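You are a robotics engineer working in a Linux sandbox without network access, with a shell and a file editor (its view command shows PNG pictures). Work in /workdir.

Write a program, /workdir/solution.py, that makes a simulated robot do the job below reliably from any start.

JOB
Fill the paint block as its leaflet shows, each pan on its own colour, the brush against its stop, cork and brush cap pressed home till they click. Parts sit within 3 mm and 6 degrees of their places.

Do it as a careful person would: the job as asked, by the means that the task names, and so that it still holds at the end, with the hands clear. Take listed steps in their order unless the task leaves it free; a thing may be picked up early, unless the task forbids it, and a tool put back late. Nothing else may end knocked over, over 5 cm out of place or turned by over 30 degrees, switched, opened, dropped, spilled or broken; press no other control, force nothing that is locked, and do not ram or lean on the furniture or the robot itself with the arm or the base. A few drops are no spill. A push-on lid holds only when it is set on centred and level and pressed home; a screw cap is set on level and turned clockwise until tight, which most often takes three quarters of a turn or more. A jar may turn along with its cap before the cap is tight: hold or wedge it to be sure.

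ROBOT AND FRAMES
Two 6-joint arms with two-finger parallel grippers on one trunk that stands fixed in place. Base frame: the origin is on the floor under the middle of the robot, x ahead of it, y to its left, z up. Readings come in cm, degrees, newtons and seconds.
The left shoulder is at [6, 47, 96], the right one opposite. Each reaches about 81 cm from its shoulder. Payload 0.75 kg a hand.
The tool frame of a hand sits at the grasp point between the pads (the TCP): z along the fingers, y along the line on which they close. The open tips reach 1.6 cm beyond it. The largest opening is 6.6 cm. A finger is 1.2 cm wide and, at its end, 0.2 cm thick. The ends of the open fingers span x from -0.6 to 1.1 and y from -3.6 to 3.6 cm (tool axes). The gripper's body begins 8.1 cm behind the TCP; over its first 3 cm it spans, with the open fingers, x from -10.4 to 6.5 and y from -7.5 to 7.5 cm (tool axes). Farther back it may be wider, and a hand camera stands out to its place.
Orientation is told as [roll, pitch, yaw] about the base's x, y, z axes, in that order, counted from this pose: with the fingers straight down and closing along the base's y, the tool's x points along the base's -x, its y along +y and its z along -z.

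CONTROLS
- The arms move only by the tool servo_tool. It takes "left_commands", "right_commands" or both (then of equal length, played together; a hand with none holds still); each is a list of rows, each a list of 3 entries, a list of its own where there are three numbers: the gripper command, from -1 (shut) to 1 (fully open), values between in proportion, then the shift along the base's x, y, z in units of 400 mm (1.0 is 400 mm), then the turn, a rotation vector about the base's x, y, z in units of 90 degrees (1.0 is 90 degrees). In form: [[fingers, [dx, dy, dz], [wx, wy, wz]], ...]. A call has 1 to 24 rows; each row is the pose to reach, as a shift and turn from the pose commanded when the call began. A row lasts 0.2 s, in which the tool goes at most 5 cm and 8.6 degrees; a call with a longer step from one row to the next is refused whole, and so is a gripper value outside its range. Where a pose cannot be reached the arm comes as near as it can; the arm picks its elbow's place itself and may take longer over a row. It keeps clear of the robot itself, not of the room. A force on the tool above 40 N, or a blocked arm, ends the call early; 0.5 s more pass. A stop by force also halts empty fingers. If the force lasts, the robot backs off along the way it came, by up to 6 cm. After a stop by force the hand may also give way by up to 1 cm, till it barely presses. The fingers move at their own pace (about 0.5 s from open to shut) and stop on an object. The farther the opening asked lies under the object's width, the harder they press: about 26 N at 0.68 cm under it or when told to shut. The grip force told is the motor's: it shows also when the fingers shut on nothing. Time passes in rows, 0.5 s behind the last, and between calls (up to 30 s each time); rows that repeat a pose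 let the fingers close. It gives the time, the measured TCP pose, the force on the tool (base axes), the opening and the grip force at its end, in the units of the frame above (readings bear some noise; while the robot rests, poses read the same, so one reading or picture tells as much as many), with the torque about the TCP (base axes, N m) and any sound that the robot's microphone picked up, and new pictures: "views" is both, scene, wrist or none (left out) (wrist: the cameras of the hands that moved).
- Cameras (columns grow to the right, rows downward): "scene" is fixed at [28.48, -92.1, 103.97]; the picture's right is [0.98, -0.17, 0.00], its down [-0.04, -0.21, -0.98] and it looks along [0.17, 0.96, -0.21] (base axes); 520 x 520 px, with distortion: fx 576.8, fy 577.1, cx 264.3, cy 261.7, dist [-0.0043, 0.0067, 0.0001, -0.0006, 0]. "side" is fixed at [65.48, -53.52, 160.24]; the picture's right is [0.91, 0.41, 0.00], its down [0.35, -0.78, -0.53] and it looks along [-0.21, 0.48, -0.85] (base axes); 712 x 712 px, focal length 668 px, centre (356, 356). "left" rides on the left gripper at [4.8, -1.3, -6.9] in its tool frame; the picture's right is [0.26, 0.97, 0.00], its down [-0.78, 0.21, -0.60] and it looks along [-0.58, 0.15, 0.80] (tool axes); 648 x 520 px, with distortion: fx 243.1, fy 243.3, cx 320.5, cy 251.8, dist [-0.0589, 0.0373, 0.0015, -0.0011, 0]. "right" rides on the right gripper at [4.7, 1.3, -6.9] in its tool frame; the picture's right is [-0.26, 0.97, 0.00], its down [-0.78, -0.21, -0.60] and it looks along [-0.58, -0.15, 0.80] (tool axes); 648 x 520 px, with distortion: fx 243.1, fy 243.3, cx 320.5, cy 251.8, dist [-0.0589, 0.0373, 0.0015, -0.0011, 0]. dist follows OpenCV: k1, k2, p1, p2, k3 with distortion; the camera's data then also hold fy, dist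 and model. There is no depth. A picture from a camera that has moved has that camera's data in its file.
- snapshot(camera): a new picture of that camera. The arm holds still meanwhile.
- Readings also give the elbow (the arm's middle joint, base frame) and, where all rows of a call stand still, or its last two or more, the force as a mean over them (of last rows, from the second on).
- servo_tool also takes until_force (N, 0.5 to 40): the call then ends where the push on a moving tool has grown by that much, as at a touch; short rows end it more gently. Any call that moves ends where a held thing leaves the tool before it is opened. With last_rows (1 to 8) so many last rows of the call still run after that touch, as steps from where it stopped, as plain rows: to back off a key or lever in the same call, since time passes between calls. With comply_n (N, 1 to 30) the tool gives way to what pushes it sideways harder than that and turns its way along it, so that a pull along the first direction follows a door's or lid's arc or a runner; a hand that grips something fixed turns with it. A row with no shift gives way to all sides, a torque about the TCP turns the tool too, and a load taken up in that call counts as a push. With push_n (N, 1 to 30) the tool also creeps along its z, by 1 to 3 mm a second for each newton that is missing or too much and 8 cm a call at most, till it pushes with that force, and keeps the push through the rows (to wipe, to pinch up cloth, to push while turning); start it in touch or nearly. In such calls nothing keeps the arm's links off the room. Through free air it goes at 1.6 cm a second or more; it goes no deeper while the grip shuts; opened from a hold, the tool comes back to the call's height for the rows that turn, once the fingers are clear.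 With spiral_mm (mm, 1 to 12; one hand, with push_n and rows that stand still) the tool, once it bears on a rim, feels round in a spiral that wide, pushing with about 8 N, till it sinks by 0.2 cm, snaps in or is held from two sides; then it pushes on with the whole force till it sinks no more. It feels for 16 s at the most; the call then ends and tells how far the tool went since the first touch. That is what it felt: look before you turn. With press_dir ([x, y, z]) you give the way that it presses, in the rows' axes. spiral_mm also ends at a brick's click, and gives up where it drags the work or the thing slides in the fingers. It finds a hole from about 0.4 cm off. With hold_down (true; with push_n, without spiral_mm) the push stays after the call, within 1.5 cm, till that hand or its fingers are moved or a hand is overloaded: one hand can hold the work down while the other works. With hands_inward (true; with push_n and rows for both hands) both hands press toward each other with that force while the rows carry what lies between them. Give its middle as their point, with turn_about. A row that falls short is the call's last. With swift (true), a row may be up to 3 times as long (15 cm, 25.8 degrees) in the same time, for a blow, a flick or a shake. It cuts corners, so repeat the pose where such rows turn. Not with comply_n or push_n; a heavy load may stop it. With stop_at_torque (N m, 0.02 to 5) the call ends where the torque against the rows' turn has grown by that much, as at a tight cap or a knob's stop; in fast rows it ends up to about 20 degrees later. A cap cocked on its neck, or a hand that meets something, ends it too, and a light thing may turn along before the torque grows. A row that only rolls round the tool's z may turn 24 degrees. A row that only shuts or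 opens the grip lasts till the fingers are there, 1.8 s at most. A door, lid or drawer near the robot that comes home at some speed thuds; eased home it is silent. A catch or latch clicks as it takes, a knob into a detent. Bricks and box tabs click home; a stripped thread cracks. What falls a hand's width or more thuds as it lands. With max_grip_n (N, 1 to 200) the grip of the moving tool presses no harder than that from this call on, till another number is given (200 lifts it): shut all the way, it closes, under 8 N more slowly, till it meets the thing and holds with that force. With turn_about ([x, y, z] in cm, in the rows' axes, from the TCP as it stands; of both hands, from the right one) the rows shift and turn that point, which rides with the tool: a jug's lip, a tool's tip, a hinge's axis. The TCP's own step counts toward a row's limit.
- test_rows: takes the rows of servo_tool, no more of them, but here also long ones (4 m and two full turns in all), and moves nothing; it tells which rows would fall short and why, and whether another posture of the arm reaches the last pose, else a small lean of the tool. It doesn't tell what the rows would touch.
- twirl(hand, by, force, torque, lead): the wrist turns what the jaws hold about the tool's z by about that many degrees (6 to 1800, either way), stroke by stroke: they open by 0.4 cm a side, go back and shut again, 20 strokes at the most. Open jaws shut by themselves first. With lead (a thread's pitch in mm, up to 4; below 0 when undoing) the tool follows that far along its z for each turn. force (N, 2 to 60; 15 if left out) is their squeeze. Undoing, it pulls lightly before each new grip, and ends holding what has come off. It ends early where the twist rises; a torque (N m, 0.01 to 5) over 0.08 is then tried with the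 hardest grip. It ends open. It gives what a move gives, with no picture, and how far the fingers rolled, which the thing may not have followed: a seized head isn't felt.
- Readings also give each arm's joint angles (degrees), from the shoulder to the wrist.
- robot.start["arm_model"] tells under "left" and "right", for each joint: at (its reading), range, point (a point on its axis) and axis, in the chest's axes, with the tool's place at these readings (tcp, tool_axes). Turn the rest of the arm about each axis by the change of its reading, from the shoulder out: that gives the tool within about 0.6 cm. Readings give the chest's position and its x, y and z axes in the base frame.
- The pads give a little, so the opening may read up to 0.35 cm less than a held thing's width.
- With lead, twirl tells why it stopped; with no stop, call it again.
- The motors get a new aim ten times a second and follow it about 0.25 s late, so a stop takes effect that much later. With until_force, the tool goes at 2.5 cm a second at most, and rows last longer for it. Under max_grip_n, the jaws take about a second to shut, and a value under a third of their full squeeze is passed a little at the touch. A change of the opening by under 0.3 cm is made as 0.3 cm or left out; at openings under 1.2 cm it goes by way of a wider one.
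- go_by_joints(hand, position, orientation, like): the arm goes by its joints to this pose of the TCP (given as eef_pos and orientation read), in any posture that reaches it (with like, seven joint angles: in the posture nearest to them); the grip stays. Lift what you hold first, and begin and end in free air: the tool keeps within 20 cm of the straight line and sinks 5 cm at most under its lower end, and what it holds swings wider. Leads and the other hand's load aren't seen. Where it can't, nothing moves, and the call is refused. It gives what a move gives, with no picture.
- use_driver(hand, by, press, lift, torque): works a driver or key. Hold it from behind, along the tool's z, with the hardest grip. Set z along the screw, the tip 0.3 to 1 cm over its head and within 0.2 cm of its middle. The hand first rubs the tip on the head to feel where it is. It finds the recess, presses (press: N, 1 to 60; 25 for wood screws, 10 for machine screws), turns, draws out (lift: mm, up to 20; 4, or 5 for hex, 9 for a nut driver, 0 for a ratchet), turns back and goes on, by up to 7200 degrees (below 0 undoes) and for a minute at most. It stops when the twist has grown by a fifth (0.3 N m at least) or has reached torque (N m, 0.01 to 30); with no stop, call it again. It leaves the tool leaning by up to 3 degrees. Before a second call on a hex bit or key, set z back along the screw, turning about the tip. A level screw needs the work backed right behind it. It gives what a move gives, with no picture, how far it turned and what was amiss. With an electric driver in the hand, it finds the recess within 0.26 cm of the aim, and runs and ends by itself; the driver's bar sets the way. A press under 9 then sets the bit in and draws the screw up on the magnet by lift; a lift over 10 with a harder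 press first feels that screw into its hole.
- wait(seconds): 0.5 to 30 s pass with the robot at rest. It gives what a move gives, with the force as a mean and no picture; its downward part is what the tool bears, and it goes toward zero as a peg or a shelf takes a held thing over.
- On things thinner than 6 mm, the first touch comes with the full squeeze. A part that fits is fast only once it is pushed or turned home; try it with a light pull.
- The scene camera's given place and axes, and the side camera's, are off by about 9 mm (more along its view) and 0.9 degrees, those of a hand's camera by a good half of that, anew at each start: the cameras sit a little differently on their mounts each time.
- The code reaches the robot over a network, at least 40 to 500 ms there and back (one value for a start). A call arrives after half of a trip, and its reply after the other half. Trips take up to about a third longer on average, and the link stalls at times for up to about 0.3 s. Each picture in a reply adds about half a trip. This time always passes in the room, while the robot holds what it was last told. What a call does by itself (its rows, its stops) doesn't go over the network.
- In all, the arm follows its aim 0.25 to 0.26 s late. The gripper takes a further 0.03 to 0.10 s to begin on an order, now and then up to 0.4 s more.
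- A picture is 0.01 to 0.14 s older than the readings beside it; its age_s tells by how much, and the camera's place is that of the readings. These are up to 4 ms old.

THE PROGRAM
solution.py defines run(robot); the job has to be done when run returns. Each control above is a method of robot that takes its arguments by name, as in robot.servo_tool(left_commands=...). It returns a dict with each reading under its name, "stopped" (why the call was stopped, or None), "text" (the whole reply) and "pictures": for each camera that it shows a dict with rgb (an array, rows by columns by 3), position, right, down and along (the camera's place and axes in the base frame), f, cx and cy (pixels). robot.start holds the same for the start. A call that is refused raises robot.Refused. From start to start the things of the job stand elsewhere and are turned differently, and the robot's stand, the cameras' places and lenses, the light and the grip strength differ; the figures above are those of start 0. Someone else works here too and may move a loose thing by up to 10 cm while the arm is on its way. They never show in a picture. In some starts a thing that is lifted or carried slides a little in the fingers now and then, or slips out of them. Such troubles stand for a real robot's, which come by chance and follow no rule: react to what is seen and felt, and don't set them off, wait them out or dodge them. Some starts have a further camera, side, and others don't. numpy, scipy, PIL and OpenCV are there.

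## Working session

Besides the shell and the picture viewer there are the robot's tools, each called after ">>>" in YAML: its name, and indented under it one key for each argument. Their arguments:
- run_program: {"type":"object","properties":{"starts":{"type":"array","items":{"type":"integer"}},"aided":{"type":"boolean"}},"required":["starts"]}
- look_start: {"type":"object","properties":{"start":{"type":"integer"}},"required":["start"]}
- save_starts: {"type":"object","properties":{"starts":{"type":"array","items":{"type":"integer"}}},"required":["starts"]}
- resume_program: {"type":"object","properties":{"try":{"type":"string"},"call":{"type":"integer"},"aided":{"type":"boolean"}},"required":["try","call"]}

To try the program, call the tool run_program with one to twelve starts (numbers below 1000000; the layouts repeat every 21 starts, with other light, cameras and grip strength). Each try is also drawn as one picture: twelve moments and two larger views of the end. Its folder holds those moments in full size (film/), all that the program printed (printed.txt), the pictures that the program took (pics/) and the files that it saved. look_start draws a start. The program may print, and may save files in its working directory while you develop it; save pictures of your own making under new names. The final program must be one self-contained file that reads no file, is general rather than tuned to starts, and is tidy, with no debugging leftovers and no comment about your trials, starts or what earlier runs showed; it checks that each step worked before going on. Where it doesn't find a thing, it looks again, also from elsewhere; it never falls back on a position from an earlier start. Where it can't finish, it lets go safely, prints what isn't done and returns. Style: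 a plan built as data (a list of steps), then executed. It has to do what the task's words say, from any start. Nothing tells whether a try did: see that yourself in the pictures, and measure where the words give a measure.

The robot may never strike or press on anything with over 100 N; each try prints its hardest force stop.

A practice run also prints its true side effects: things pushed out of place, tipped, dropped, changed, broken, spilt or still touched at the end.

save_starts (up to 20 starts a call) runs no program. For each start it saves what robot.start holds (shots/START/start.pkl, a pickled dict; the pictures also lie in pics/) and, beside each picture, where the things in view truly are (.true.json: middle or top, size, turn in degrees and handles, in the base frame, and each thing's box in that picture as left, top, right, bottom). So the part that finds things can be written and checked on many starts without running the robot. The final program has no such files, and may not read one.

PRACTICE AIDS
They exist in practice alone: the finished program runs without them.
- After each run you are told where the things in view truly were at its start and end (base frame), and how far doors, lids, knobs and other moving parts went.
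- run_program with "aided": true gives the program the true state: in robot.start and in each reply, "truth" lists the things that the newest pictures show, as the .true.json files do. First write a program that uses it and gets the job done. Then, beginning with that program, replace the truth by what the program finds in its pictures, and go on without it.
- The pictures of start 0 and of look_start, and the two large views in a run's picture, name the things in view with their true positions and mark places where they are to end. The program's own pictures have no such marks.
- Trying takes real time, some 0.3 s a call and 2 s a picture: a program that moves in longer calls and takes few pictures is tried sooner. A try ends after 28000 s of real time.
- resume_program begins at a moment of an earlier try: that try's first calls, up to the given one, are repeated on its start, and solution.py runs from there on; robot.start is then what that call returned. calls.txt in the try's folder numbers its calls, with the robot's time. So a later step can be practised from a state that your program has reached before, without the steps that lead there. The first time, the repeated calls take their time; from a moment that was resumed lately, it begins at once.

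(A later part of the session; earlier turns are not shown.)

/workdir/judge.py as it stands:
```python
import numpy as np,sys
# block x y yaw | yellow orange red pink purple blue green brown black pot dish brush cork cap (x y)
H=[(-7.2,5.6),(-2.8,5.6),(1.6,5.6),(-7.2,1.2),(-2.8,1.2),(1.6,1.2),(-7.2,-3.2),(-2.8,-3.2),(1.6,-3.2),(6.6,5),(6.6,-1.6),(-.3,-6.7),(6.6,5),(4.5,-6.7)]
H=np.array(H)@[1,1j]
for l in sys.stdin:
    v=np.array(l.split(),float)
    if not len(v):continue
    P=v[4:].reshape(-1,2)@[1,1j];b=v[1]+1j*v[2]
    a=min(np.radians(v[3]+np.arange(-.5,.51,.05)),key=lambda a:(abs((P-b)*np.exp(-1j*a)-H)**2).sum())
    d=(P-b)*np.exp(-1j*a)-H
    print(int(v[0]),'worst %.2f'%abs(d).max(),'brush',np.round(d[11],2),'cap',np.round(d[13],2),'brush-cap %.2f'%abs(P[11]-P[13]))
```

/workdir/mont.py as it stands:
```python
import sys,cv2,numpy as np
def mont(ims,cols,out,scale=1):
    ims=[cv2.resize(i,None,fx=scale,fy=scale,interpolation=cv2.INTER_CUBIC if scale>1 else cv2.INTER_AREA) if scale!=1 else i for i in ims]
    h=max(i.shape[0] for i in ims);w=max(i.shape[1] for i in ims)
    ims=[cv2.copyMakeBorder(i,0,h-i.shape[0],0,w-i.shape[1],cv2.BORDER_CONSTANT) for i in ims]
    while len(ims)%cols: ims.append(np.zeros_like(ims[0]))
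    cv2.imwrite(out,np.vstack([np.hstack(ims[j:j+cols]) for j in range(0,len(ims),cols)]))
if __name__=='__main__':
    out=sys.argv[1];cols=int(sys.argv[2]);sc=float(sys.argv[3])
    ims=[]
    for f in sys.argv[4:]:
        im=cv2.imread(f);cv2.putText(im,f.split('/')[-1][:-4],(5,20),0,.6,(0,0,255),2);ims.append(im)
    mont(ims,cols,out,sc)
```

>>> run_program:
  starts: [200,201,202,203,204,205,206,207,208,209,210,211]

```text
start 200: the program ran to its end; ended at 592 s after 231 calls; force stops 0; side effects: none; picture: runs/047_start200/film.png
truly, at the start (base frame, cm): paint block middle [51.1, -7.2, 75.3], turned 21.0 degrees; yellow paint pan middle [53.6, 16.4, 74.8], turned -119.0 degrees; orange paint pan middle [58.2, 26.7, 74.8], turned -150.0 degrees; red paint pan middle [39.5, 12.3, 74.8], turned 46.0 degrees; pink paint pan middle [59.9, 7.6, 74.8], turned 107.0 degrees; purple paint pan middle [40.2, 26.3, 74.8], turned 133.0 degrees; blue paint pan middle [65.0, 12.4, 74.8], turned 109.0 degrees; green paint pan middle [54.0, 10.1, 74.8], turned -67.0 degrees; brown paint pan middle [48.6, 9.8, 74.8], turned -80.0 degrees; black paint pan middle [41.2, 20.5, 74.8], turned 64.0 degrees; teal water pot middle [61.2, -24.3, 76.1], turned -149.0 degrees; white mixing dish middle [60.4, -40.5, 74.9], turned 69.0 degrees; pocket brush middle [44.4, -26.7, 75.2], turned 20.0 degrees; cork stopper middle [41.8, -43.1, 75.1], turned 150.0 degrees; brass brush cap middle [52.1, -34.3, 74.6], turned -51.0 degrees; rake brush paddle middle [37.0, 67.0, 76.4], turned -90.0 degrees
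truly, at the end (base frame, cm): paint block middle [45.5, -3.9, 75.3], turned -80.0 degrees; yellow paint pan middle [49.8, 4.1, 75.7], turned -131.0 degrees; orange paint pan middle [50.6, -0.2, 75.7], turned -107.0 degrees; red paint pan middle [51.3, -4.5, 75.7], turned 27.0 degrees; pink paint pan middle [45.5, 3.4, 75.7], turned 94.0 degrees; purple paint pan middle [46.3, -0.9, 75.7], turned 164.0 degrees; blue paint pan middle [47.0, -5.3, 75.7], turned 86.0 degrees; green paint pan middle [41.2, 2.7, 75.7], turned -63.0 degrees; brown paint pan middle [41.9, -1.6, 75.7], turned -63.0 degrees; black paint pan middle [42.7, -6.0, 75.7], turned 65.0 degrees; teal water pot middle [51.5, -9.7, 77.0], turned -133.0 degrees; white mixing dish middle [45.0, -10.7, 75.8], turned 114.0 degrees; pocket brush middle [38.9, -4.7, 76.2], turned 9.0 degrees; cork stopper middle [51.5, -9.7, 79.3], turned -180.0 degrees; brass brush cap middle [39.7, -9.5, 76.2], turned 9.0 degrees; flax quill middle [32.2, 44.3, 75.2], turned 180.0 degrees
the paint block is filled

start 201: the program ran to its end; ended at 591 s after 232 calls; force stops 0; side effects: none; picture: runs/047_start201/film.png
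truly, at the start (base frame, cm): paint block middle [56.7, 0.1, 75.3], turned -90.0 degrees; yellow paint pan middle [50.6, 25.8, 74.8], turned -169.0 degrees; orange paint pan middle [57.3, 33.7, 74.8], turned -60.0 degrees; red paint pan middle [41.8, 8.6, 74.8], turned -165.0 degrees; pink paint pan middle [56.2, 17.5, 74.8], turned 133.0 degrees; purple paint pan middle [40.0, 30.4, 74.8], turned 152.0 degrees; blue paint pan middle [60.9, 23.0, 74.8], turned 152.0 degrees; green paint pan middle [47.6, 15.4, 74.8], turned 125.0 degrees; brown paint pan middle [42.7, 21.0, 74.8], turned -148.0 degrees; black paint pan middle [47.0, 32.3, 74.8], turned 158.0 degrees; teal water pot middle [48.1, -32.3, 76.1], turned -158.0 degrees; white mixing dish middle [39.0, -4.0, 74.9], turned 52.0 degrees; pocket brush middle [41.4, -19.8, 75.2], turned -21.0 degrees; cork stopper middle [59.9, -17.7, 75.1], turned 147.0 degrees; brass brush cap middle [50.4, -23.9, 74.6], turned -159.0 degrees; iris leaf quill middle [39.6, 54.3, 75.2], turned 0.0 degrees
truly, at the end (base frame, cm): paint block middle [45.8, 2.0, 75.3], turned -90.0 degrees; yellow paint pan middle [51.3, 9.2, 75.7], turned 176.0 degrees; orange paint pan middle [51.3, 4.8, 75.7], turned -88.0 degrees; red paint pan middle [51.3, 0.4, 75.7], turned 176.0 degrees; pink paint pan middle [46.9, 9.2, 75.7], turned 120.0 degrees; purple paint pan middle [46.9, 4.8, 75.7], turned 131.0 degrees; blue paint pan middle [46.9, 0.5, 75.7], turned 126.0 degrees; green paint pan middle [42.5, 9.2, 75.7], turned 136.0 degrees; brown paint pan middle [42.5, 4.8, 75.7], turned -162.0 degrees; black paint pan middle [42.5, 0.4, 75.7], turned 122.0 degrees; teal water pot middle [50.7, -4.6, 77.0], turned -134.0 degrees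; white mixing dish middle [44.2, -4.6, 75.8], turned 67.0 degrees; pocket brush middle [39.0, 2.3, 76.2], turned -1.0 degrees; cork stopper middle [50.7, -4.6, 79.3], turned 162.0 degrees; brass brush cap middle [39.0, -2.5, 76.2], turned 0.0 degrees; iris leaf quill middle [28.2, 54.3, 75.2], turned 0.0 degrees
the paint block is filled

start 202: the program ran to its end; ended at 626 s after 240 calls; force stops 0; side effects: none; picture: runs/047_start202/film.png
truly, at the start (base frame, cm): paint block middle [56.7, -9.1, 75.3], turned -85.0 degrees; yellow paint pan middle [56.7, 19.9, 74.8], turned -18.0 degrees; orange paint pan middle [64.0, 25.3, 74.8], turned 149.0 degrees; red paint pan middle [44.2, 10.6, 74.8], turned -19.0 degrees; pink paint pan middle [64.4, 12.4, 74.8], turned 113.0 degrees; purple paint pan middle [43.6, 21.2, 74.8], turned 70.0 degrees; blue paint pan middle [44.0, 4.0, 74.8], turned -153.0 degrees; green paint pan middle [52.3, 12.5, 74.8], turned -60.0 degrees; brown paint pan middle [49.5, 7.1, 74.8], turned 88.0 degrees; black paint pan middle [50.4, 21.5, 74.8], turned -114.0 degrees; teal water pot middle [41.2, -14.9, 76.1], turned -54.0 degrees; white mixing dish middle [60.4, -27.6, 74.9], turned -2.0 degrees; pocket brush middle [42.8, -30.1, 75.2], turned 20.0 degrees; cork stopper middle [73.6, -33.4, 75.1], turned -50.0 degrees; brass brush cap middle [53.5, -24.8, 74.6], turned -15.0 degrees; brush rest middle [42.4, -28.7, 74.6], turned -70.0 degrees
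truly, at the end (base frame, cm): paint block middle [45.9, -2.6, 75.3], turned -85.0 degrees; yellow paint pan middle [50.9, 5.1, 75.7], turned -33.0 degrees; orange paint pan middle [51.3, 0.7, 75.7], turned 104.0 degrees; red paint pan middle [51.5, -3.7, 75.7], turned -42.0 degrees; pink paint pan middle [46.5, 4.7, 75.7], turned 96.0 degrees; purple paint pan middle [46.9, 0.3, 75.7], turned 55.0 degrees; blue paint pan middle [47.3, -4.1, 75.7], turned -133.0 degrees; green paint pan middle [42.2, 4.4, 75.7], turned -66.0 degrees; brown paint pan middle [42.5, 0.0, 75.7], turned 88.0 degrees; black paint pan middle [42.9, -4.4, 75.7], turned -136.0 degrees; teal water pot middle [51.4, -8.8, 77.0], turned -55.0 degrees; white mixing dish middle [44.8, -9.3, 75.8], turned 22.0 degrees; pocket brush middle [39.2, -2.9, 76.2], turned 4.0 degrees; cork stopper middle [51.4, -8.8, 79.3], turned -33.0 degrees; brass brush cap middle [39.5, -7.7, 76.2], turned -176.0 degrees; flax quill middle [32.2, 44.3, 75.2], turned 180.0 degrees
the paint block is filled

start 203: the program ran to its end; ended at 724 s after 240 calls; force stops 0; side effects: none; picture: runs/047_start203/film.png
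truly, at the start (base frame, cm): paint block middle [55.7, -4.3, 75.3], turned 177.0 degrees; yellow paint pan middle [54.4, 23.8, 74.8], turned 176.0 degrees; orange paint pan middle [66.9, 29.9, 74.8], turned 163.0 degrees; red paint pan middle [42.8, 9.3, 74.8], turned -153.0 degrees; pink paint pan middle [65.9, 13.4, 74.8], turned -66.0 degrees; purple paint pan middle [43.2, 25.2, 74.8], turned -35.0 degrees; blue paint pan middle [57.1, 18.4, 74.8], turned 159.0 degrees; green paint pan middle [48.9, 10.4, 74.8], turned 164.0 degrees; brown paint pan middle [44.7, 17.8, 74.8], turned -77.0 degrees; black paint pan middle [63.0, 21.0, 74.8], turned 44.0 degrees; teal water pot middle [56.2, -36.4, 76.1], turned 64.0 degrees; white mixing dish middle [37.9, -10.8, 74.9], turned 44.0 degrees; pocket brush middle [56.7, -23.0, 75.2], turned -35.0 degrees; cork stopper middle [40.3, -2.7, 75.1], turned -35.0 degrees; brass brush cap middle [40.9, -21.0, 74.6], turned -171.0 degrees; brush rest middle [57.6, -21.8, 74.6], turned -125.0 degrees
truly, at the end (base frame, cm): paint block middle [46.2, 1.2, 75.3], turned -102.0 degrees; yellow paint pan middle [53.2, 7.0, 75.7], turned 162.0 degrees; orange paint pan middle [52.3, 2.8, 75.7], turned 135.0 degrees; red paint pan middle [51.3, -1.5, 75.7], turned -153.0 degrees; pink paint pan middle [48.9, 7.9, 75.7], turned -78.0 degrees; purple paint pan middle [48.0, 3.6, 75.7], turned -51.0 degrees; blue paint pan middle [47.1, -0.7, 75.7], turned 140.0 degrees; green paint pan middle [44.7, 8.9, 75.7], turned 160.0 degrees; brown paint pan middle [43.7, 4.6, 75.7], turned -89.0 degrees; black paint pan middle [42.8, 0.2, 75.7], turned 16.0 degrees; teal water pot middle [49.8, -6.4, 77.0], turned 84.0 degrees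; white mixing dish middle [43.3, -5.0, 75.8], turned 54.0 degrees; pocket brush middle [39.7, 2.8, 76.2], turned -13.0 degrees; cork stopper middle [49.8, -6.4, 79.3], turned -44.0 degrees; brass brush cap middle [38.7, -1.9, 76.2], turned 167.0 degrees; iris leaf quill middle [39.6, 49.3, 75.2], turned 0.0 degrees
the paint block is filled

start 204: the program ran to its end; ended at 692 s after 268 calls; force stops 0; side effects: none; picture: runs/047_start204/film.png
truly, at the start (base frame, cm): paint block middle [58.3, -8.7, 75.3], turned -95.0 degrees; yellow paint pan middle [44.9, 3.0, 74.8], turned -64.0 degrees; orange paint pan middle [50.6, 15.7, 74.8], turned 92.0 degrees; red paint pan middle [44.2, 19.0, 74.8], turned 67.0 degrees; pink paint pan middle [64.9, 6.1, 74.8], turned -125.0 degrees; purple paint pan middle [39.3, 12.7, 74.8], turned -171.0 degrees; blue paint pan middle [57.9, 7.3, 74.8], turned -73.0 degrees; green paint pan middle [51.0, 6.7, 74.8], turned -81.0 degrees; brown paint pan middle [55.7, 19.4, 74.8], turned -86.0 degrees; black paint pan middle [61.2, 24.4, 74.8], turned -28.0 degrees; teal water pot middle [59.4, -32.6, 76.1], turned -70.0 degrees; white mixing dish middle [44.4, -3.9, 74.9], turned -54.0 degrees; pocket brush middle [40.1, -24.3, 75.2], turned 11.0 degrees; cork stopper middle [53.1, -24.0, 75.1], turned 105.0 degrees; brass brush cap middle [46.3, -33.2, 74.6], turned -166.0 degrees; brush rest middle [39.9, -22.8, 74.6], turned -79.0 degrees
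truly, at the end (base frame, cm): paint block middle [46.0, 1.5, 75.3], turned -96.0 degrees; yellow paint pan middle [52.2, 8.1, 75.7], turned -54.0 degrees; orange paint pan middle [51.8, 3.8, 75.7], turned 84.0 degrees; red paint pan middle [51.3, -0.6, 75.7], turned 77.0 degrees; pink paint pan middle [47.9, 8.6, 75.7], turned -123.0 degrees; purple paint pan middle [47.4, 4.2, 75.7], turned -171.0 degrees; blue paint pan middle [46.9, -0.2, 75.7], turned -94.0 degrees; green paint pan middle [43.5, 9.1, 75.7], turned -106.0 degrees; brown paint pan middle [43.0, 4.7, 75.7], turned -106.0 degrees; black paint pan middle [42.6, 0.4, 75.7], turned -58.0 degrees; teal water pot middle [50.2, -5.6, 77.0], turned -41.0 degrees; white mixing dish middle [43.6, -4.9, 75.8], turned -64.0 degrees; pocket brush middle [39.3, 2.6, 76.2], turned -6.0 degrees; cork stopper middle [50.2, -5.6, 79.3], turned 123.0 degrees; brass brush cap middle [38.8, -2.2, 76.2], turned -6.0 degrees; flax quill middle [32.2, 44.3, 75.2], turned 180.0 degrees
the paint block is filled

start 205: the program ran to its end; ended at 686 s after 251 calls; force stops 0; side effects: none; picture: runs/047_start205/film.png
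truly, at the start (base frame, cm): paint block middle [58.9, -15.1, 75.3], turned -91.0 degrees; yellow paint pan middle [48.5, 8.9, 74.8], turned -170.0 degrees; orange paint pan middle [65.0, 15.7, 74.8], turned -21.0 degrees; red paint pan middle [45.7, -3.3, 74.8], turned -52.0 degrees; pink paint pan middle [53.1, 0.8, 74.8], turned -151.0 degrees; purple paint pan middle [42.2, 18.0, 74.8], turned -74.0 degrees; blue paint pan middle [55.0, 9.5, 74.8], turned -161.0 degrees; green paint pan middle [44.4, -9.6, 74.8], turned 39.0 degrees; brown paint pan middle [40.7, 9.3, 74.8], turned 175.0 degrees; black paint pan middle [57.0, 15.6, 74.8], turned 114.0 degrees; teal water pot middle [37.4, -31.5, 76.1], turned 30.0 degrees; white mixing dish middle [37.0, -2.7, 74.9], turned -33.0 degrees; pocket brush middle [44.6, -23.3, 75.2], turned 18.0 degrees; cork stopper middle [51.8, -43.5, 75.1], turned 32.0 degrees; brass brush cap middle [59.9, -37.1, 74.6], turned -167.0 degrees; brush rest middle [44.2, -21.8, 74.6], turned -72.0 degrees
truly, at the end (base frame, cm): paint block middle [46.1, -4.4, 75.3], turned -92.0 degrees; yellow paint pan middle [51.9, 2.6, 75.7], turned -173.0 degrees; orange paint pan middle [51.8, -1.8, 75.7], turned -40.0 degrees; red paint pan middle [51.6, -6.3, 75.7], turned -58.0 degrees; pink paint pan middle [47.6, 2.8, 75.7], turned -154.0 degrees; purple paint pan middle [47.4, -1.6, 75.7], turned -84.0 degrees; blue paint pan middle [47.3, -6.1, 75.7], turned -176.0 degrees; green paint pan middle [43.1, 2.9, 75.7], turned 38.0 degrees; brown paint pan middle [43.0, -1.5, 75.7], turned 179.0 degrees; black paint pan middle [42.8, -5.8, 75.7], turned 91.0 degrees; teal water pot middle [50.8, -11.2, 77.0], turned 42.0 degrees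; white mixing dish middle [44.2, -11.0, 75.8], turned -45.0 degrees; pocket brush middle [39.4, -3.9, 76.2], turned -2.0 degrees; cork stopper middle [50.8, -11.2, 79.3], turned 66.0 degrees; brass brush cap middle [39.2, -8.7, 76.2], turned 178.0 degrees; iris leaf quill middle [28.2, 39.4, 75.2], turned 0.0 degrees
the paint block is filled

start 206: the program ran to its end; ended at 575 s after 226 calls; force stops 0; side effects: none; picture: runs/047_start206/film.png
truly, at the start (base frame, cm): paint block middle [56.7, 0.4, 75.3], turned -86.0 degrees; yellow paint pan middle [51.0, 24.3, 74.8], turned -61.0 degrees; orange paint pan middle [68.2, 32.4, 74.8], turned -68.0 degrees; red paint pan middle [48.7, 18.0, 74.8], turned -23.0 degrees; pink paint pan middle [61.9, 20.7, 74.8], turned -176.0 degrees; purple paint pan middle [45.5, 34.1, 74.8], turned -12.0 degrees; blue paint pan middle [60.0, 26.1, 74.8], turned 22.0 degrees; green paint pan middle [54.3, 18.8, 74.8], turned 164.0 degrees; brown paint pan middle [39.9, 23.0, 74.8], turned -106.0 degrees; black paint pan middle [43.0, 29.0, 74.8], turned -123.0 degrees; teal water pot middle [59.4, -14.8, 76.1], turned 69.0 degrees; white mixing dish middle [42.7, 10.0, 74.9], turned -68.0 degrees; pocket brush middle [40.8, -16.3, 75.2], turned -8.0 degrees; cork stopper middle [71.2, -24.2, 75.1], turned 111.0 degrees; brass brush cap middle [58.6, -26.9, 74.6], turned 103.0 degrees; brush rest middle [41.1, -14.8, 74.6], turned -98.0 degrees
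truly, at the end (base frame, cm): paint block middle [45.8, 4.4, 75.3], turned -86.0 degrees; yellow paint pan middle [50.9, 12.1, 75.7], turned -52.0 degrees; orange paint pan middle [51.2, 7.7, 75.7], turned -96.0 degrees; red paint pan middle [51.6, 3.3, 75.7], turned -32.0 degrees; pink paint pan middle [46.5, 11.7, 75.7], turned 167.0 degrees; purple paint pan middle [46.8, 7.3, 75.7], turned -37.0 degrees; blue paint pan middle [47.2, 2.9, 75.7], turned -3.0 degrees; green paint pan middle [42.1, 11.4, 75.7], turned 149.0 degrees; brown paint pan middle [42.4, 7.0, 75.7], turned -108.0 degrees; black paint pan middle [42.8, 2.7, 75.7], turned -147.0 degrees; teal water pot middle [51.3, -1.8, 77.0], turned 82.0 degrees; white mixing dish middle [44.8, -2.3, 75.8], turned -98.0 degrees; pocket brush middle [39.1, 4.3, 76.2], turned 4.0 degrees; cork stopper middle [51.3, -1.8, 79.3], turned 146.0 degrees; brass brush cap middle [39.4, -0.5, 76.2], turned -176.0 degrees; pine needle quill middle [35.8, 54.3, 75.2], turned 0.0 degrees
the paint block is filled

start 207: the program ran to its end; ended at 598 s after 228 calls; force stops 0; side effects: none; picture: runs/047_start207/film.png
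truly, at the start (base frame, cm): paint block middle [53.2, 1.8, 75.3], turned 168.0 degrees; yellow paint pan middle [49.1, 24.3, 74.8], turned -76.0 degrees; orange paint pan middle [63.8, 31.0, 74.8], turned 16.0 degrees; red paint pan middle [46.6, 16.6, 74.8], turned 136.0 degrees; pink paint pan middle [66.0, 20.1, 74.8], turned -12.0 degrees; purple paint pan middle [39.9, 33.9, 74.8], turned 114.0 degrees; blue paint pan middle [59.8, 15.7, 74.8], turned 50.0 degrees; green paint pan middle [54.3, 16.4, 74.8], turned -70.0 degrees; brown paint pan middle [41.2, 23.6, 74.8], turned -53.0 degrees; black paint pan middle [50.6, 30.8, 74.8], turned -71.0 degrees; teal water pot middle [36.6, -14.4, 76.1], turned -56.0 degrees; white mixing dish middle [54.3, -33.9, 74.9], turned -172.0 degrees; pocket brush middle [44.5, -18.1, 75.2], turned -2.0 degrees; cork stopper middle [60.2, -26.2, 75.1], turned 72.0 degrees; brass brush cap middle [59.3, -14.3, 74.6], turned 65.0 degrees; brush rest middle [44.6, -16.6, 74.6], turned -92.0 degrees
truly, at the end (base frame, cm): paint block middle [45.4, 2.5, 75.3], turned -100.0 degrees; yellow paint pan middle [52.2, 8.6, 75.7], turned -89.0 degrees; orange paint pan middle [51.4, 4.3, 75.7], turned -13.0 degrees; red paint pan middle [50.7, -0.1, 75.7], turned 135.0 degrees; pink paint pan middle [47.9, 9.4, 75.7], turned -30.0 degrees; purple paint pan middle [47.1, 5.1, 75.7], turned 89.0 degrees; blue paint pan middle [46.3, 0.8, 75.7], turned 31.0 degrees; green paint pan middle [43.5, 10.2, 75.7], turned -83.0 degrees; brown paint pan middle [42.8, 5.9, 75.7], turned -78.0 degrees; black paint pan middle [42.0, 1.6, 75.7], turned -103.0 degrees; teal water pot middle [49.1, -4.9, 77.0], turned -70.0 degrees; white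 mixing dish middle [42.7, -3.7, 75.8], turned -127.0 degrees; pocket brush middle [38.9, 3.9, 76.2], turned 170.0 degrees; cork stopper middle [49.1, -4.9, 79.3], turned 94.0 degrees; brass brush cap middle [38.1, -0.8, 76.2], turned -11.0 degrees; iris leaf quill middle [28.2, 54.4, 75.2], turned 0.0 degrees
the paint block is filled

start 208: the program ran to its end; ended at 635 s after 216 calls; force stops 0; side effects: none; picture: runs/047_start208/film.png
truly, at the start (base frame, cm): paint block middle [51.0, -1.6, 75.3], turned -98.0 degrees; yellow paint pan middle [59.6, 24.1, 74.8], turned -2.0 degrees; orange paint pan middle [49.3, 20.4, 74.8], turned 118.0 degrees; red paint pan middle [42.1, 13.9, 74.8], turned 10.0 degrees; pink paint pan middle [57.9, 14.4, 74.8], turned -93.0 degrees; purple paint pan middle [43.2, 19.8, 74.8], turned 132.0 degrees; blue paint pan middle [54.9, 21.2, 74.8], turned -89.0 degrees; green paint pan middle [51.6, 14.2, 74.8], turned 7.0 degrees; brown paint pan middle [40.0, 27.0, 74.8], turned -21.0 degrees; black paint pan middle [58.8, 30.3, 74.8], turned -40.0 degrees; teal water pot middle [50.0, -39.1, 76.1], turned -60.0 degrees; white mixing dish middle [55.7, -18.4, 74.9], turned 152.0 degrees; pocket brush middle [41.0, -22.5, 75.2], turned 10.0 degrees; cork stopper middle [61.2, -34.0, 75.1], turned 155.0 degrees; brass brush cap middle [53.0, -27.1, 74.6], turned -53.0 degrees; brush rest middle [40.8, -21.0, 74.6], turned -80.0 degrees
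truly, at the end (base frame, cm): paint block middle [45.4, 2.4, 75.3], turned -98.0 degrees; yellow paint pan middle [52.0, 8.7, 75.7], turned -19.0 degrees; orange paint pan middle [51.4, 4.3, 75.7], turned 106.0 degrees; red paint pan middle [50.7, 0.0, 75.7], turned 25.0 degrees; pink paint pan middle [47.7, 9.3, 75.7], turned -113.0 degrees; purple paint pan middle [47.0, 5.0, 75.7], turned 123.0 degrees; blue paint pan middle [46.4, 0.6, 75.7], turned -110.0 degrees; green paint pan middle [43.4, 10.0, 75.7], turned 38.0 degrees; brown paint pan middle [42.7, 5.6, 75.7], turned -40.0 degrees; black paint pan middle [42.1, 1.3, 75.7], turned -95.0 degrees; teal water pot middle [49.4, -4.9, 77.0], turned -25.0 degrees; white mixing dish middle [42.9, -3.9, 75.8], turned -169.0 degrees; pocket brush middle [38.8, 3.7, 76.2], turned -9.0 degrees; cork stopper middle [49.4, -4.9, 79.3], turned -174.0 degrees; brass brush cap middle [38.1, -1.1, 76.2], turned 171.0 degrees; iris leaf quill middle [28.2, 49.3, 75.2], turned 0.0 degrees
the paint block is filled

start 209: the program ran to its end; ended at 712 s after 246 calls; force stops 0; side effects: none; picture: runs/047_start209/film.png
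truly, at the start (base frame, cm): paint block middle [56.2, -7.0, 75.3], turned -90.0 degrees; yellow paint pan middle [45.0, 9.4, 74.8], turned -75.0 degrees; orange paint pan middle [57.6, 20.0, 74.8], turned -93.0 degrees; red paint pan middle [37.6, -7.1, 74.8], turned -178.0 degrees; pink paint pan middle [62.2, 9.9, 74.8], turned -109.0 degrees; purple paint pan middle [44.5, 20.5, 74.8], turned 137.0 degrees; blue paint pan middle [63.8, 17.9, 74.8], turned -129.0 degrees; green paint pan middle [56.0, 9.1, 74.8], turned 164.0 degrees; brown paint pan middle [42.2, 3.3, 74.8], turned -102.0 degrees; black paint pan middle [47.5, 15.0, 74.8], turned -118.0 degrees; teal water pot middle [66.1, -38.2, 76.1], turned -123.0 degrees; white mixing dish middle [60.7, -27.6, 74.9], turned 40.0 degrees; pocket brush middle [40.3, -21.0, 75.2], turned -11.0 degrees; cork stopper middle [40.6, -33.5, 75.1], turned 60.0 degrees; brass brush cap middle [50.4, -38.0, 74.6], turned -146.0 degrees; brush rest middle [40.6, -19.5, 74.6], turned -101.0 degrees
truly, at the end (base frame, cm): paint block middle [45.6, -1.0, 75.3], turned -90.0 degrees; yellow paint pan middle [51.2, 6.2, 75.7], turned -73.0 degrees; orange paint pan middle [51.3, 1.8, 75.7], turned -109.0 degrees; red paint pan middle [51.2, -2.6, 75.7], turned 165.0 degrees; pink paint pan middle [46.9, 6.2, 75.7], turned -120.0 degrees; purple paint pan middle [46.9, 1.8, 75.7], turned 124.0 degrees; blue paint pan middle [46.8, -2.6, 75.7], turned -153.0 degrees; green paint pan middle [42.5, 6.2, 75.7], turned 153.0 degrees; brown paint pan middle [42.5, 1.8, 75.7], turned -93.0 degrees; black paint pan middle [42.5, -2.6, 75.7], turned -134.0 degrees; teal water pot middle [50.7, -7.6, 77.0], turned -87.0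 degrees; white mixing dish middle [44.0, -7.6, 75.8], turned 66.0 degrees; pocket brush middle [38.9, -0.7, 76.2], turned -1.0 degrees; cork stopper middle [50.7, -7.6, 79.3], turned 80.0 degrees; brass brush cap middle [38.9, -5.5, 76.2], turned 179.0 degrees; flax quill middle [32.2, 44.4, 75.2], turned 180.0 degrees
the paint block is filled

start 210: the program ran to its end; ended at 620 s after 248 calls; force stops 0; side effects: none; picture: runs/047_start210/film.png
truly, at the start (base frame, cm): paint block middle [55.0, -7.1, 75.3], turned -98.0 degrees; yellow paint pan middle [53.0, 24.3, 74.8], turned 145.0 degrees; orange paint pan middle [52.5, 17.6, 74.8], turned -84.0 degrees; red paint pan middle [39.5, -6.5, 74.8], turned 55.0 degrees; pink paint pan middle [62.1, 12.1, 74.8], turned -113.0 degrees; purple paint pan middle [40.6, 25.5, 74.8], turned -78.0 degrees; blue paint pan middle [60.5, 17.3, 74.8], turned 82.0 degrees; green paint pan middle [55.3, 8.4, 74.8], turned -90.0 degrees; brown paint pan middle [40.7, 12.9, 74.8], turned -21.0 degrees; black paint pan middle [42.4, 19.0, 74.8], turned -140.0 degrees; teal water pot middle [50.3, -43.4, 76.1], turned 66.0 degrees; white mixing dish middle [58.3, -32.1, 74.9], turned 167.0 degrees; pocket brush middle [40.9, -18.4, 75.2], turned -4.0 degrees; cork stopper middle [39.7, -30.3, 75.1], turned -80.0 degrees; brass brush cap middle [52.0, -22.1, 74.6], turned -27.0 degrees; rake brush paddle middle [37.0, 67.0, 76.4], turned -90.0 degrees
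truly, at the end (base frame, cm): paint block middle [45.8, 1.9, 75.3], turned -100.0 degrees; yellow paint pan middle [52.6, 8.0, 75.7], turned 131.0 degrees; orange paint pan middle [51.8, 3.6, 75.7], turned -95.0 degrees; red paint pan middle [50.9, -0.7, 75.7], turned 60.0 degrees; pink paint pan middle [48.3, 8.7, 75.7], turned -123.0 degrees; purple paint pan middle [47.5, 4.4, 75.7], turned -73.0 degrees; blue paint pan middle [46.7, 0.1, 75.7], turned 62.0 degrees; green paint pan middle [44.0, 9.5, 75.7], turned -97.0 degrees; brown paint pan middle [43.2, 5.2, 75.7], turned -24.0 degrees; black paint pan middle [42.4, 0.9, 75.7], turned -154.0 degrees; teal water pot middle [49.5, -5.5, 77.0], turned 96.0 degrees; white mixing dish middle [43.0, -4.4, 75.8], turned -139.0 degrees; pocket brush middle [39.3, 3.4, 76.2], turned -10.0 degrees; cork stopper middle [49.5, -5.5, 79.3], turned -61.0 degrees; brass brush cap middle [38.5, -1.3, 76.2], turned 170.0 degrees; flax quill middle [32.2, 44.3, 75.2], turned 180.0 degrees
the paint block is filled

start 211: the program ran to its end; ended at 563 s after 225 calls; force stops 0; side effects: none; picture: runs/047_start211/film.png
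truly, at the start (base frame, cm): paint block middle [56.9, 0.4, 75.3], turned -91.0 degrees; yellow paint pan middle [55.4, 24.9, 74.8], turned 116.0 degrees; orange paint pan middle [58.1, 34.0, 74.8], turned -97.0 degrees; red paint pan middle [49.6, 23.9, 74.8], turned 52.0 degrees; pink paint pan middle [60.8, 17.4, 74.8], turned -88.0 degrees; purple paint pan middle [41.8, 34.5, 74.8], turned 74.0 degrees; blue paint pan middle [67.2, 28.4, 74.8], turned -102.0 degrees; green paint pan middle [39.3, 9.0, 74.8], turned -91.0 degrees; brown paint pan middle [43.4, 15.4, 74.8], turned 12.0 degrees; black paint pan middle [46.9, 32.5, 74.8], turned -91.0 degrees; teal water pot middle [63.7, -16.7, 76.1], turned 148.0 degrees; white mixing dish middle [68.2, -27.1, 74.9], turned -29.0 degrees; pocket brush middle [42.3, -16.7, 75.2], turned -14.0 degrees; cork stopper middle [43.3, -28.5, 75.1], turned 99.0 degrees; brass brush cap middle [51.5, -15.1, 74.6], turned 65.0 degrees; pine needle quill middle [43.6, 54.3, 75.2], turned 180.0 degrees
truly, at the end (base frame, cm): paint block middle [46.2, 2.3, 75.3], turned -90.0 degrees; yellow paint pan middle [51.8, 9.5, 75.7], turned 90.0 degrees; orange paint pan middle [51.9, 5.1, 75.7], turned -125.0 degrees; red paint pan middle [51.7, 0.7, 75.7], turned 35.0 degrees; pink paint pan middle [47.5, 9.5, 75.7], turned -102.0 degrees; purple paint pan middle [47.4, 5.1, 75.7], turned 48.0 degrees; blue paint pan middle [47.4, 0.6, 75.7], turned -144.0 degrees; green paint pan middle [43.1, 9.5, 75.7], turned -87.0 degrees; brown paint pan middle [43.0, 5.1, 75.7], turned 34.0 degrees; black paint pan middle [43.0, 0.8, 75.7], turned -123.0 degrees; teal water pot middle [51.1, -4.4, 77.0], turned 165.0 degrees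; white mixing dish middle [44.6, -4.3, 75.8], turned -14.0 degrees; pocket brush middle [39.5, 2.6, 76.2], turned -1.0 degrees; cork stopper middle [51.1, -4.4, 79.3], turned 119.0 degrees; brass brush cap middle [39.5, -2.2, 76.2], turned -1.0 degrees; iris leaf quill middle [28.2, 54.3, 75.2], turned 0.0 degrees
seat the dish: the right arm stopped: stopped in row 6 (right hand): the held thing left the tool; the commanded pose is now the measured one
the paint block is filled
```

```bash
cd /workdir; python judge.py <<'EOF'
200 45.5 -3.9 -80 49.8 4.1 50.6 -0.2 51.3 -4.5 45.5 3.4 46.3 -0.9 47.0 -5.3 41.2 2.7 41.9 -1.6 42.7 -6.0 51.5 -9.7 45.0 -10.7 38.9 -4.7 51.5 -9.7 39.7 -9.5
201 45.8 2.0 -90 51.3 9.2 51.3 4.8 51.3 0.4 46.9 9.2 46.9 4.8 46.9 0.5 42.5 9.2 42.5 4.8 42.5 0.4 50.7 -4.6 44.2 -4.6 39.0 2.3 50.7 -4.6 39.0 -2.5
202 45.9 -2.6 -85 50.9 5.1 51.3 0.7 51.5 -3.7 46.5 4.7 46.9 0.3 47.3 -4.1 42.2 4.4 42.5 0.0 42.9 -4.4 51.4 -8.8 44.8 -9.3 39.2 -2.9 51.4 -8.8 39.5 -7.7
203 46.2 1.2 -102 53.2 7.0 52.3 2.8 51.3 -1.5 48.9 7.9 48.0 3.6 47.1 -0.7 44.7 8.9 43.7 4.6 42.8 0.2 49.8 -6.4 43.3 -5.0 39.7 2.8 49.8 -6.4 38.7 -1.9
204 46.0 1.5 -96 52.2 8.1 51.8 3.8 51.3 -0.6 47.9 8.6 47.4 4.2 46.9 -0.2 43.5 9.1 43.0 4.7 42.6 0.4 50.2 -5.6 43.6 -4.9 39.3 2.6 50.2 -5.6 38.8 -2.2
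205 46.1 -4.4 -92 51.9 2.6 51.8 -1.8 51.6 -6.3 47.6 2.8 47.4 -1.6 47.3 -6.1 43.1 2.9 43.0 -1.5 42.8 -5.8 50.8 -11.2 44.2 -11.0 39.4 -3.9 50.8 -11.2 39.2 -8.7
206 45.8 4.4 -86 50.9 12.1 51.2 7.7 51.6 3.3 46.5 11.7 46.8 7.3 47.2 2.9 42.1 11.4 42.4 7.0 42.8 2.7 51.3 -1.8 44.8 -2.3 39.1 4.3 51.3 -1.8 39.4 -0.5
207 45.4 2.5 -100 52.2 8.6 51.4 4.3 50.7 -0.1 47.9 9.4 47.1 5.1 46.3 0.8 43.5 10.2 42.8 5.9 42.0 1.6 49.1 -4.9 42.7 -3.7 38.9 3.9 49.1 -4.9 38.1 -0.8
208 45.4 2.4 -98 52.0 8.7 51.4 4.3 50.7 0.0 47.7 9.3 47.0 5.0 46.4 0.6 43.4 10.0 42.7 5.6 42.1 1.3 49.4 -4.9 42.9 -3.9 38.8 3.7 49.4 -4.9 38.1 -1.1
209 45.6 -1.0 -90 51.2 6.2 51.3 1.8 51.2 -2.6 46.9 6.2 46.9 1.8 46.8 -2.6 42.5 6.2 42.5 1.8 42.5 -2.6 50.7 -7.6 44.0 -7.6 38.9 -0.7 50.7 -7.6 38.9 -5.5
210 45.8 1.9 -100 52.6 8.0 51.8 3.6 50.9 -0.7 48.3 8.7 47.5 4.4 46.7 0.1 44.0 9.5 43.2 5.2 42.4 0.9 49.5 -5.5 43.0 -4.4 39.3 3.4 49.5 -5.5 38.5 -1.3
211 46.2 2.3 -90 51.8 9.5 51.9 5.1 51.7 0.7 47.5 9.5 47.4 5.1 47.4 0.6 43.1 9.5 43.0 5.1 43.0 0.8 51.1 -4.4 44.6 -4.3 39.5 2.6 51.1 -4.4 39.5 -2.2
EOF
python mont.py /tmp/end.png 3 1 $(ls runs/047_start207/pics/*.png | tail -9)
```

```text
200 worst 0.12 brush (-0+0.06j) cap (0.07+0.06j) brush-cap 4.87
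201 worst 0.14 brush (-0.01-0.1j) cap (-0.01-0.11j) brush-cap 4.80
202 worst 0.12 brush (0.07-0j) cap (0.08-0.08j) brush-cap 4.81
203 worst 0.13 brush (0.09+0.01j) cap (0.09+0.01j) brush-cap 4.81
204 worst 0.16 brush (-0.08-0.08j) cap (-0.06-0.07j) brush-cap 4.83
205 worst 0.10 brush (0.05-0.01j) cap (0.06-0.03j) brush-cap 4.80
206 worst 0.15 brush (-0.1+0.01j) cap (-0.09-0.05j) brush-cap 4.81
207 worst 0.11 brush (0.07+0.05j) cap (0.04+0.1j) brush-cap 4.77
208 worst 0.10 brush (-0.01-0.02j) cap (0.04-0j) brush-cap 4.85
209 worst 0.11 brush (0.01-0j) cap (0.01+0.01j) brush-cap 4.80
210 worst 0.11 brush (0.01+0.04j) cap (-0.02+0.11j) brush-cap 4.77
211 worst 0.10 brush (0.05-0j) cap (0.05+0.04j) brush-cap 4.80
```

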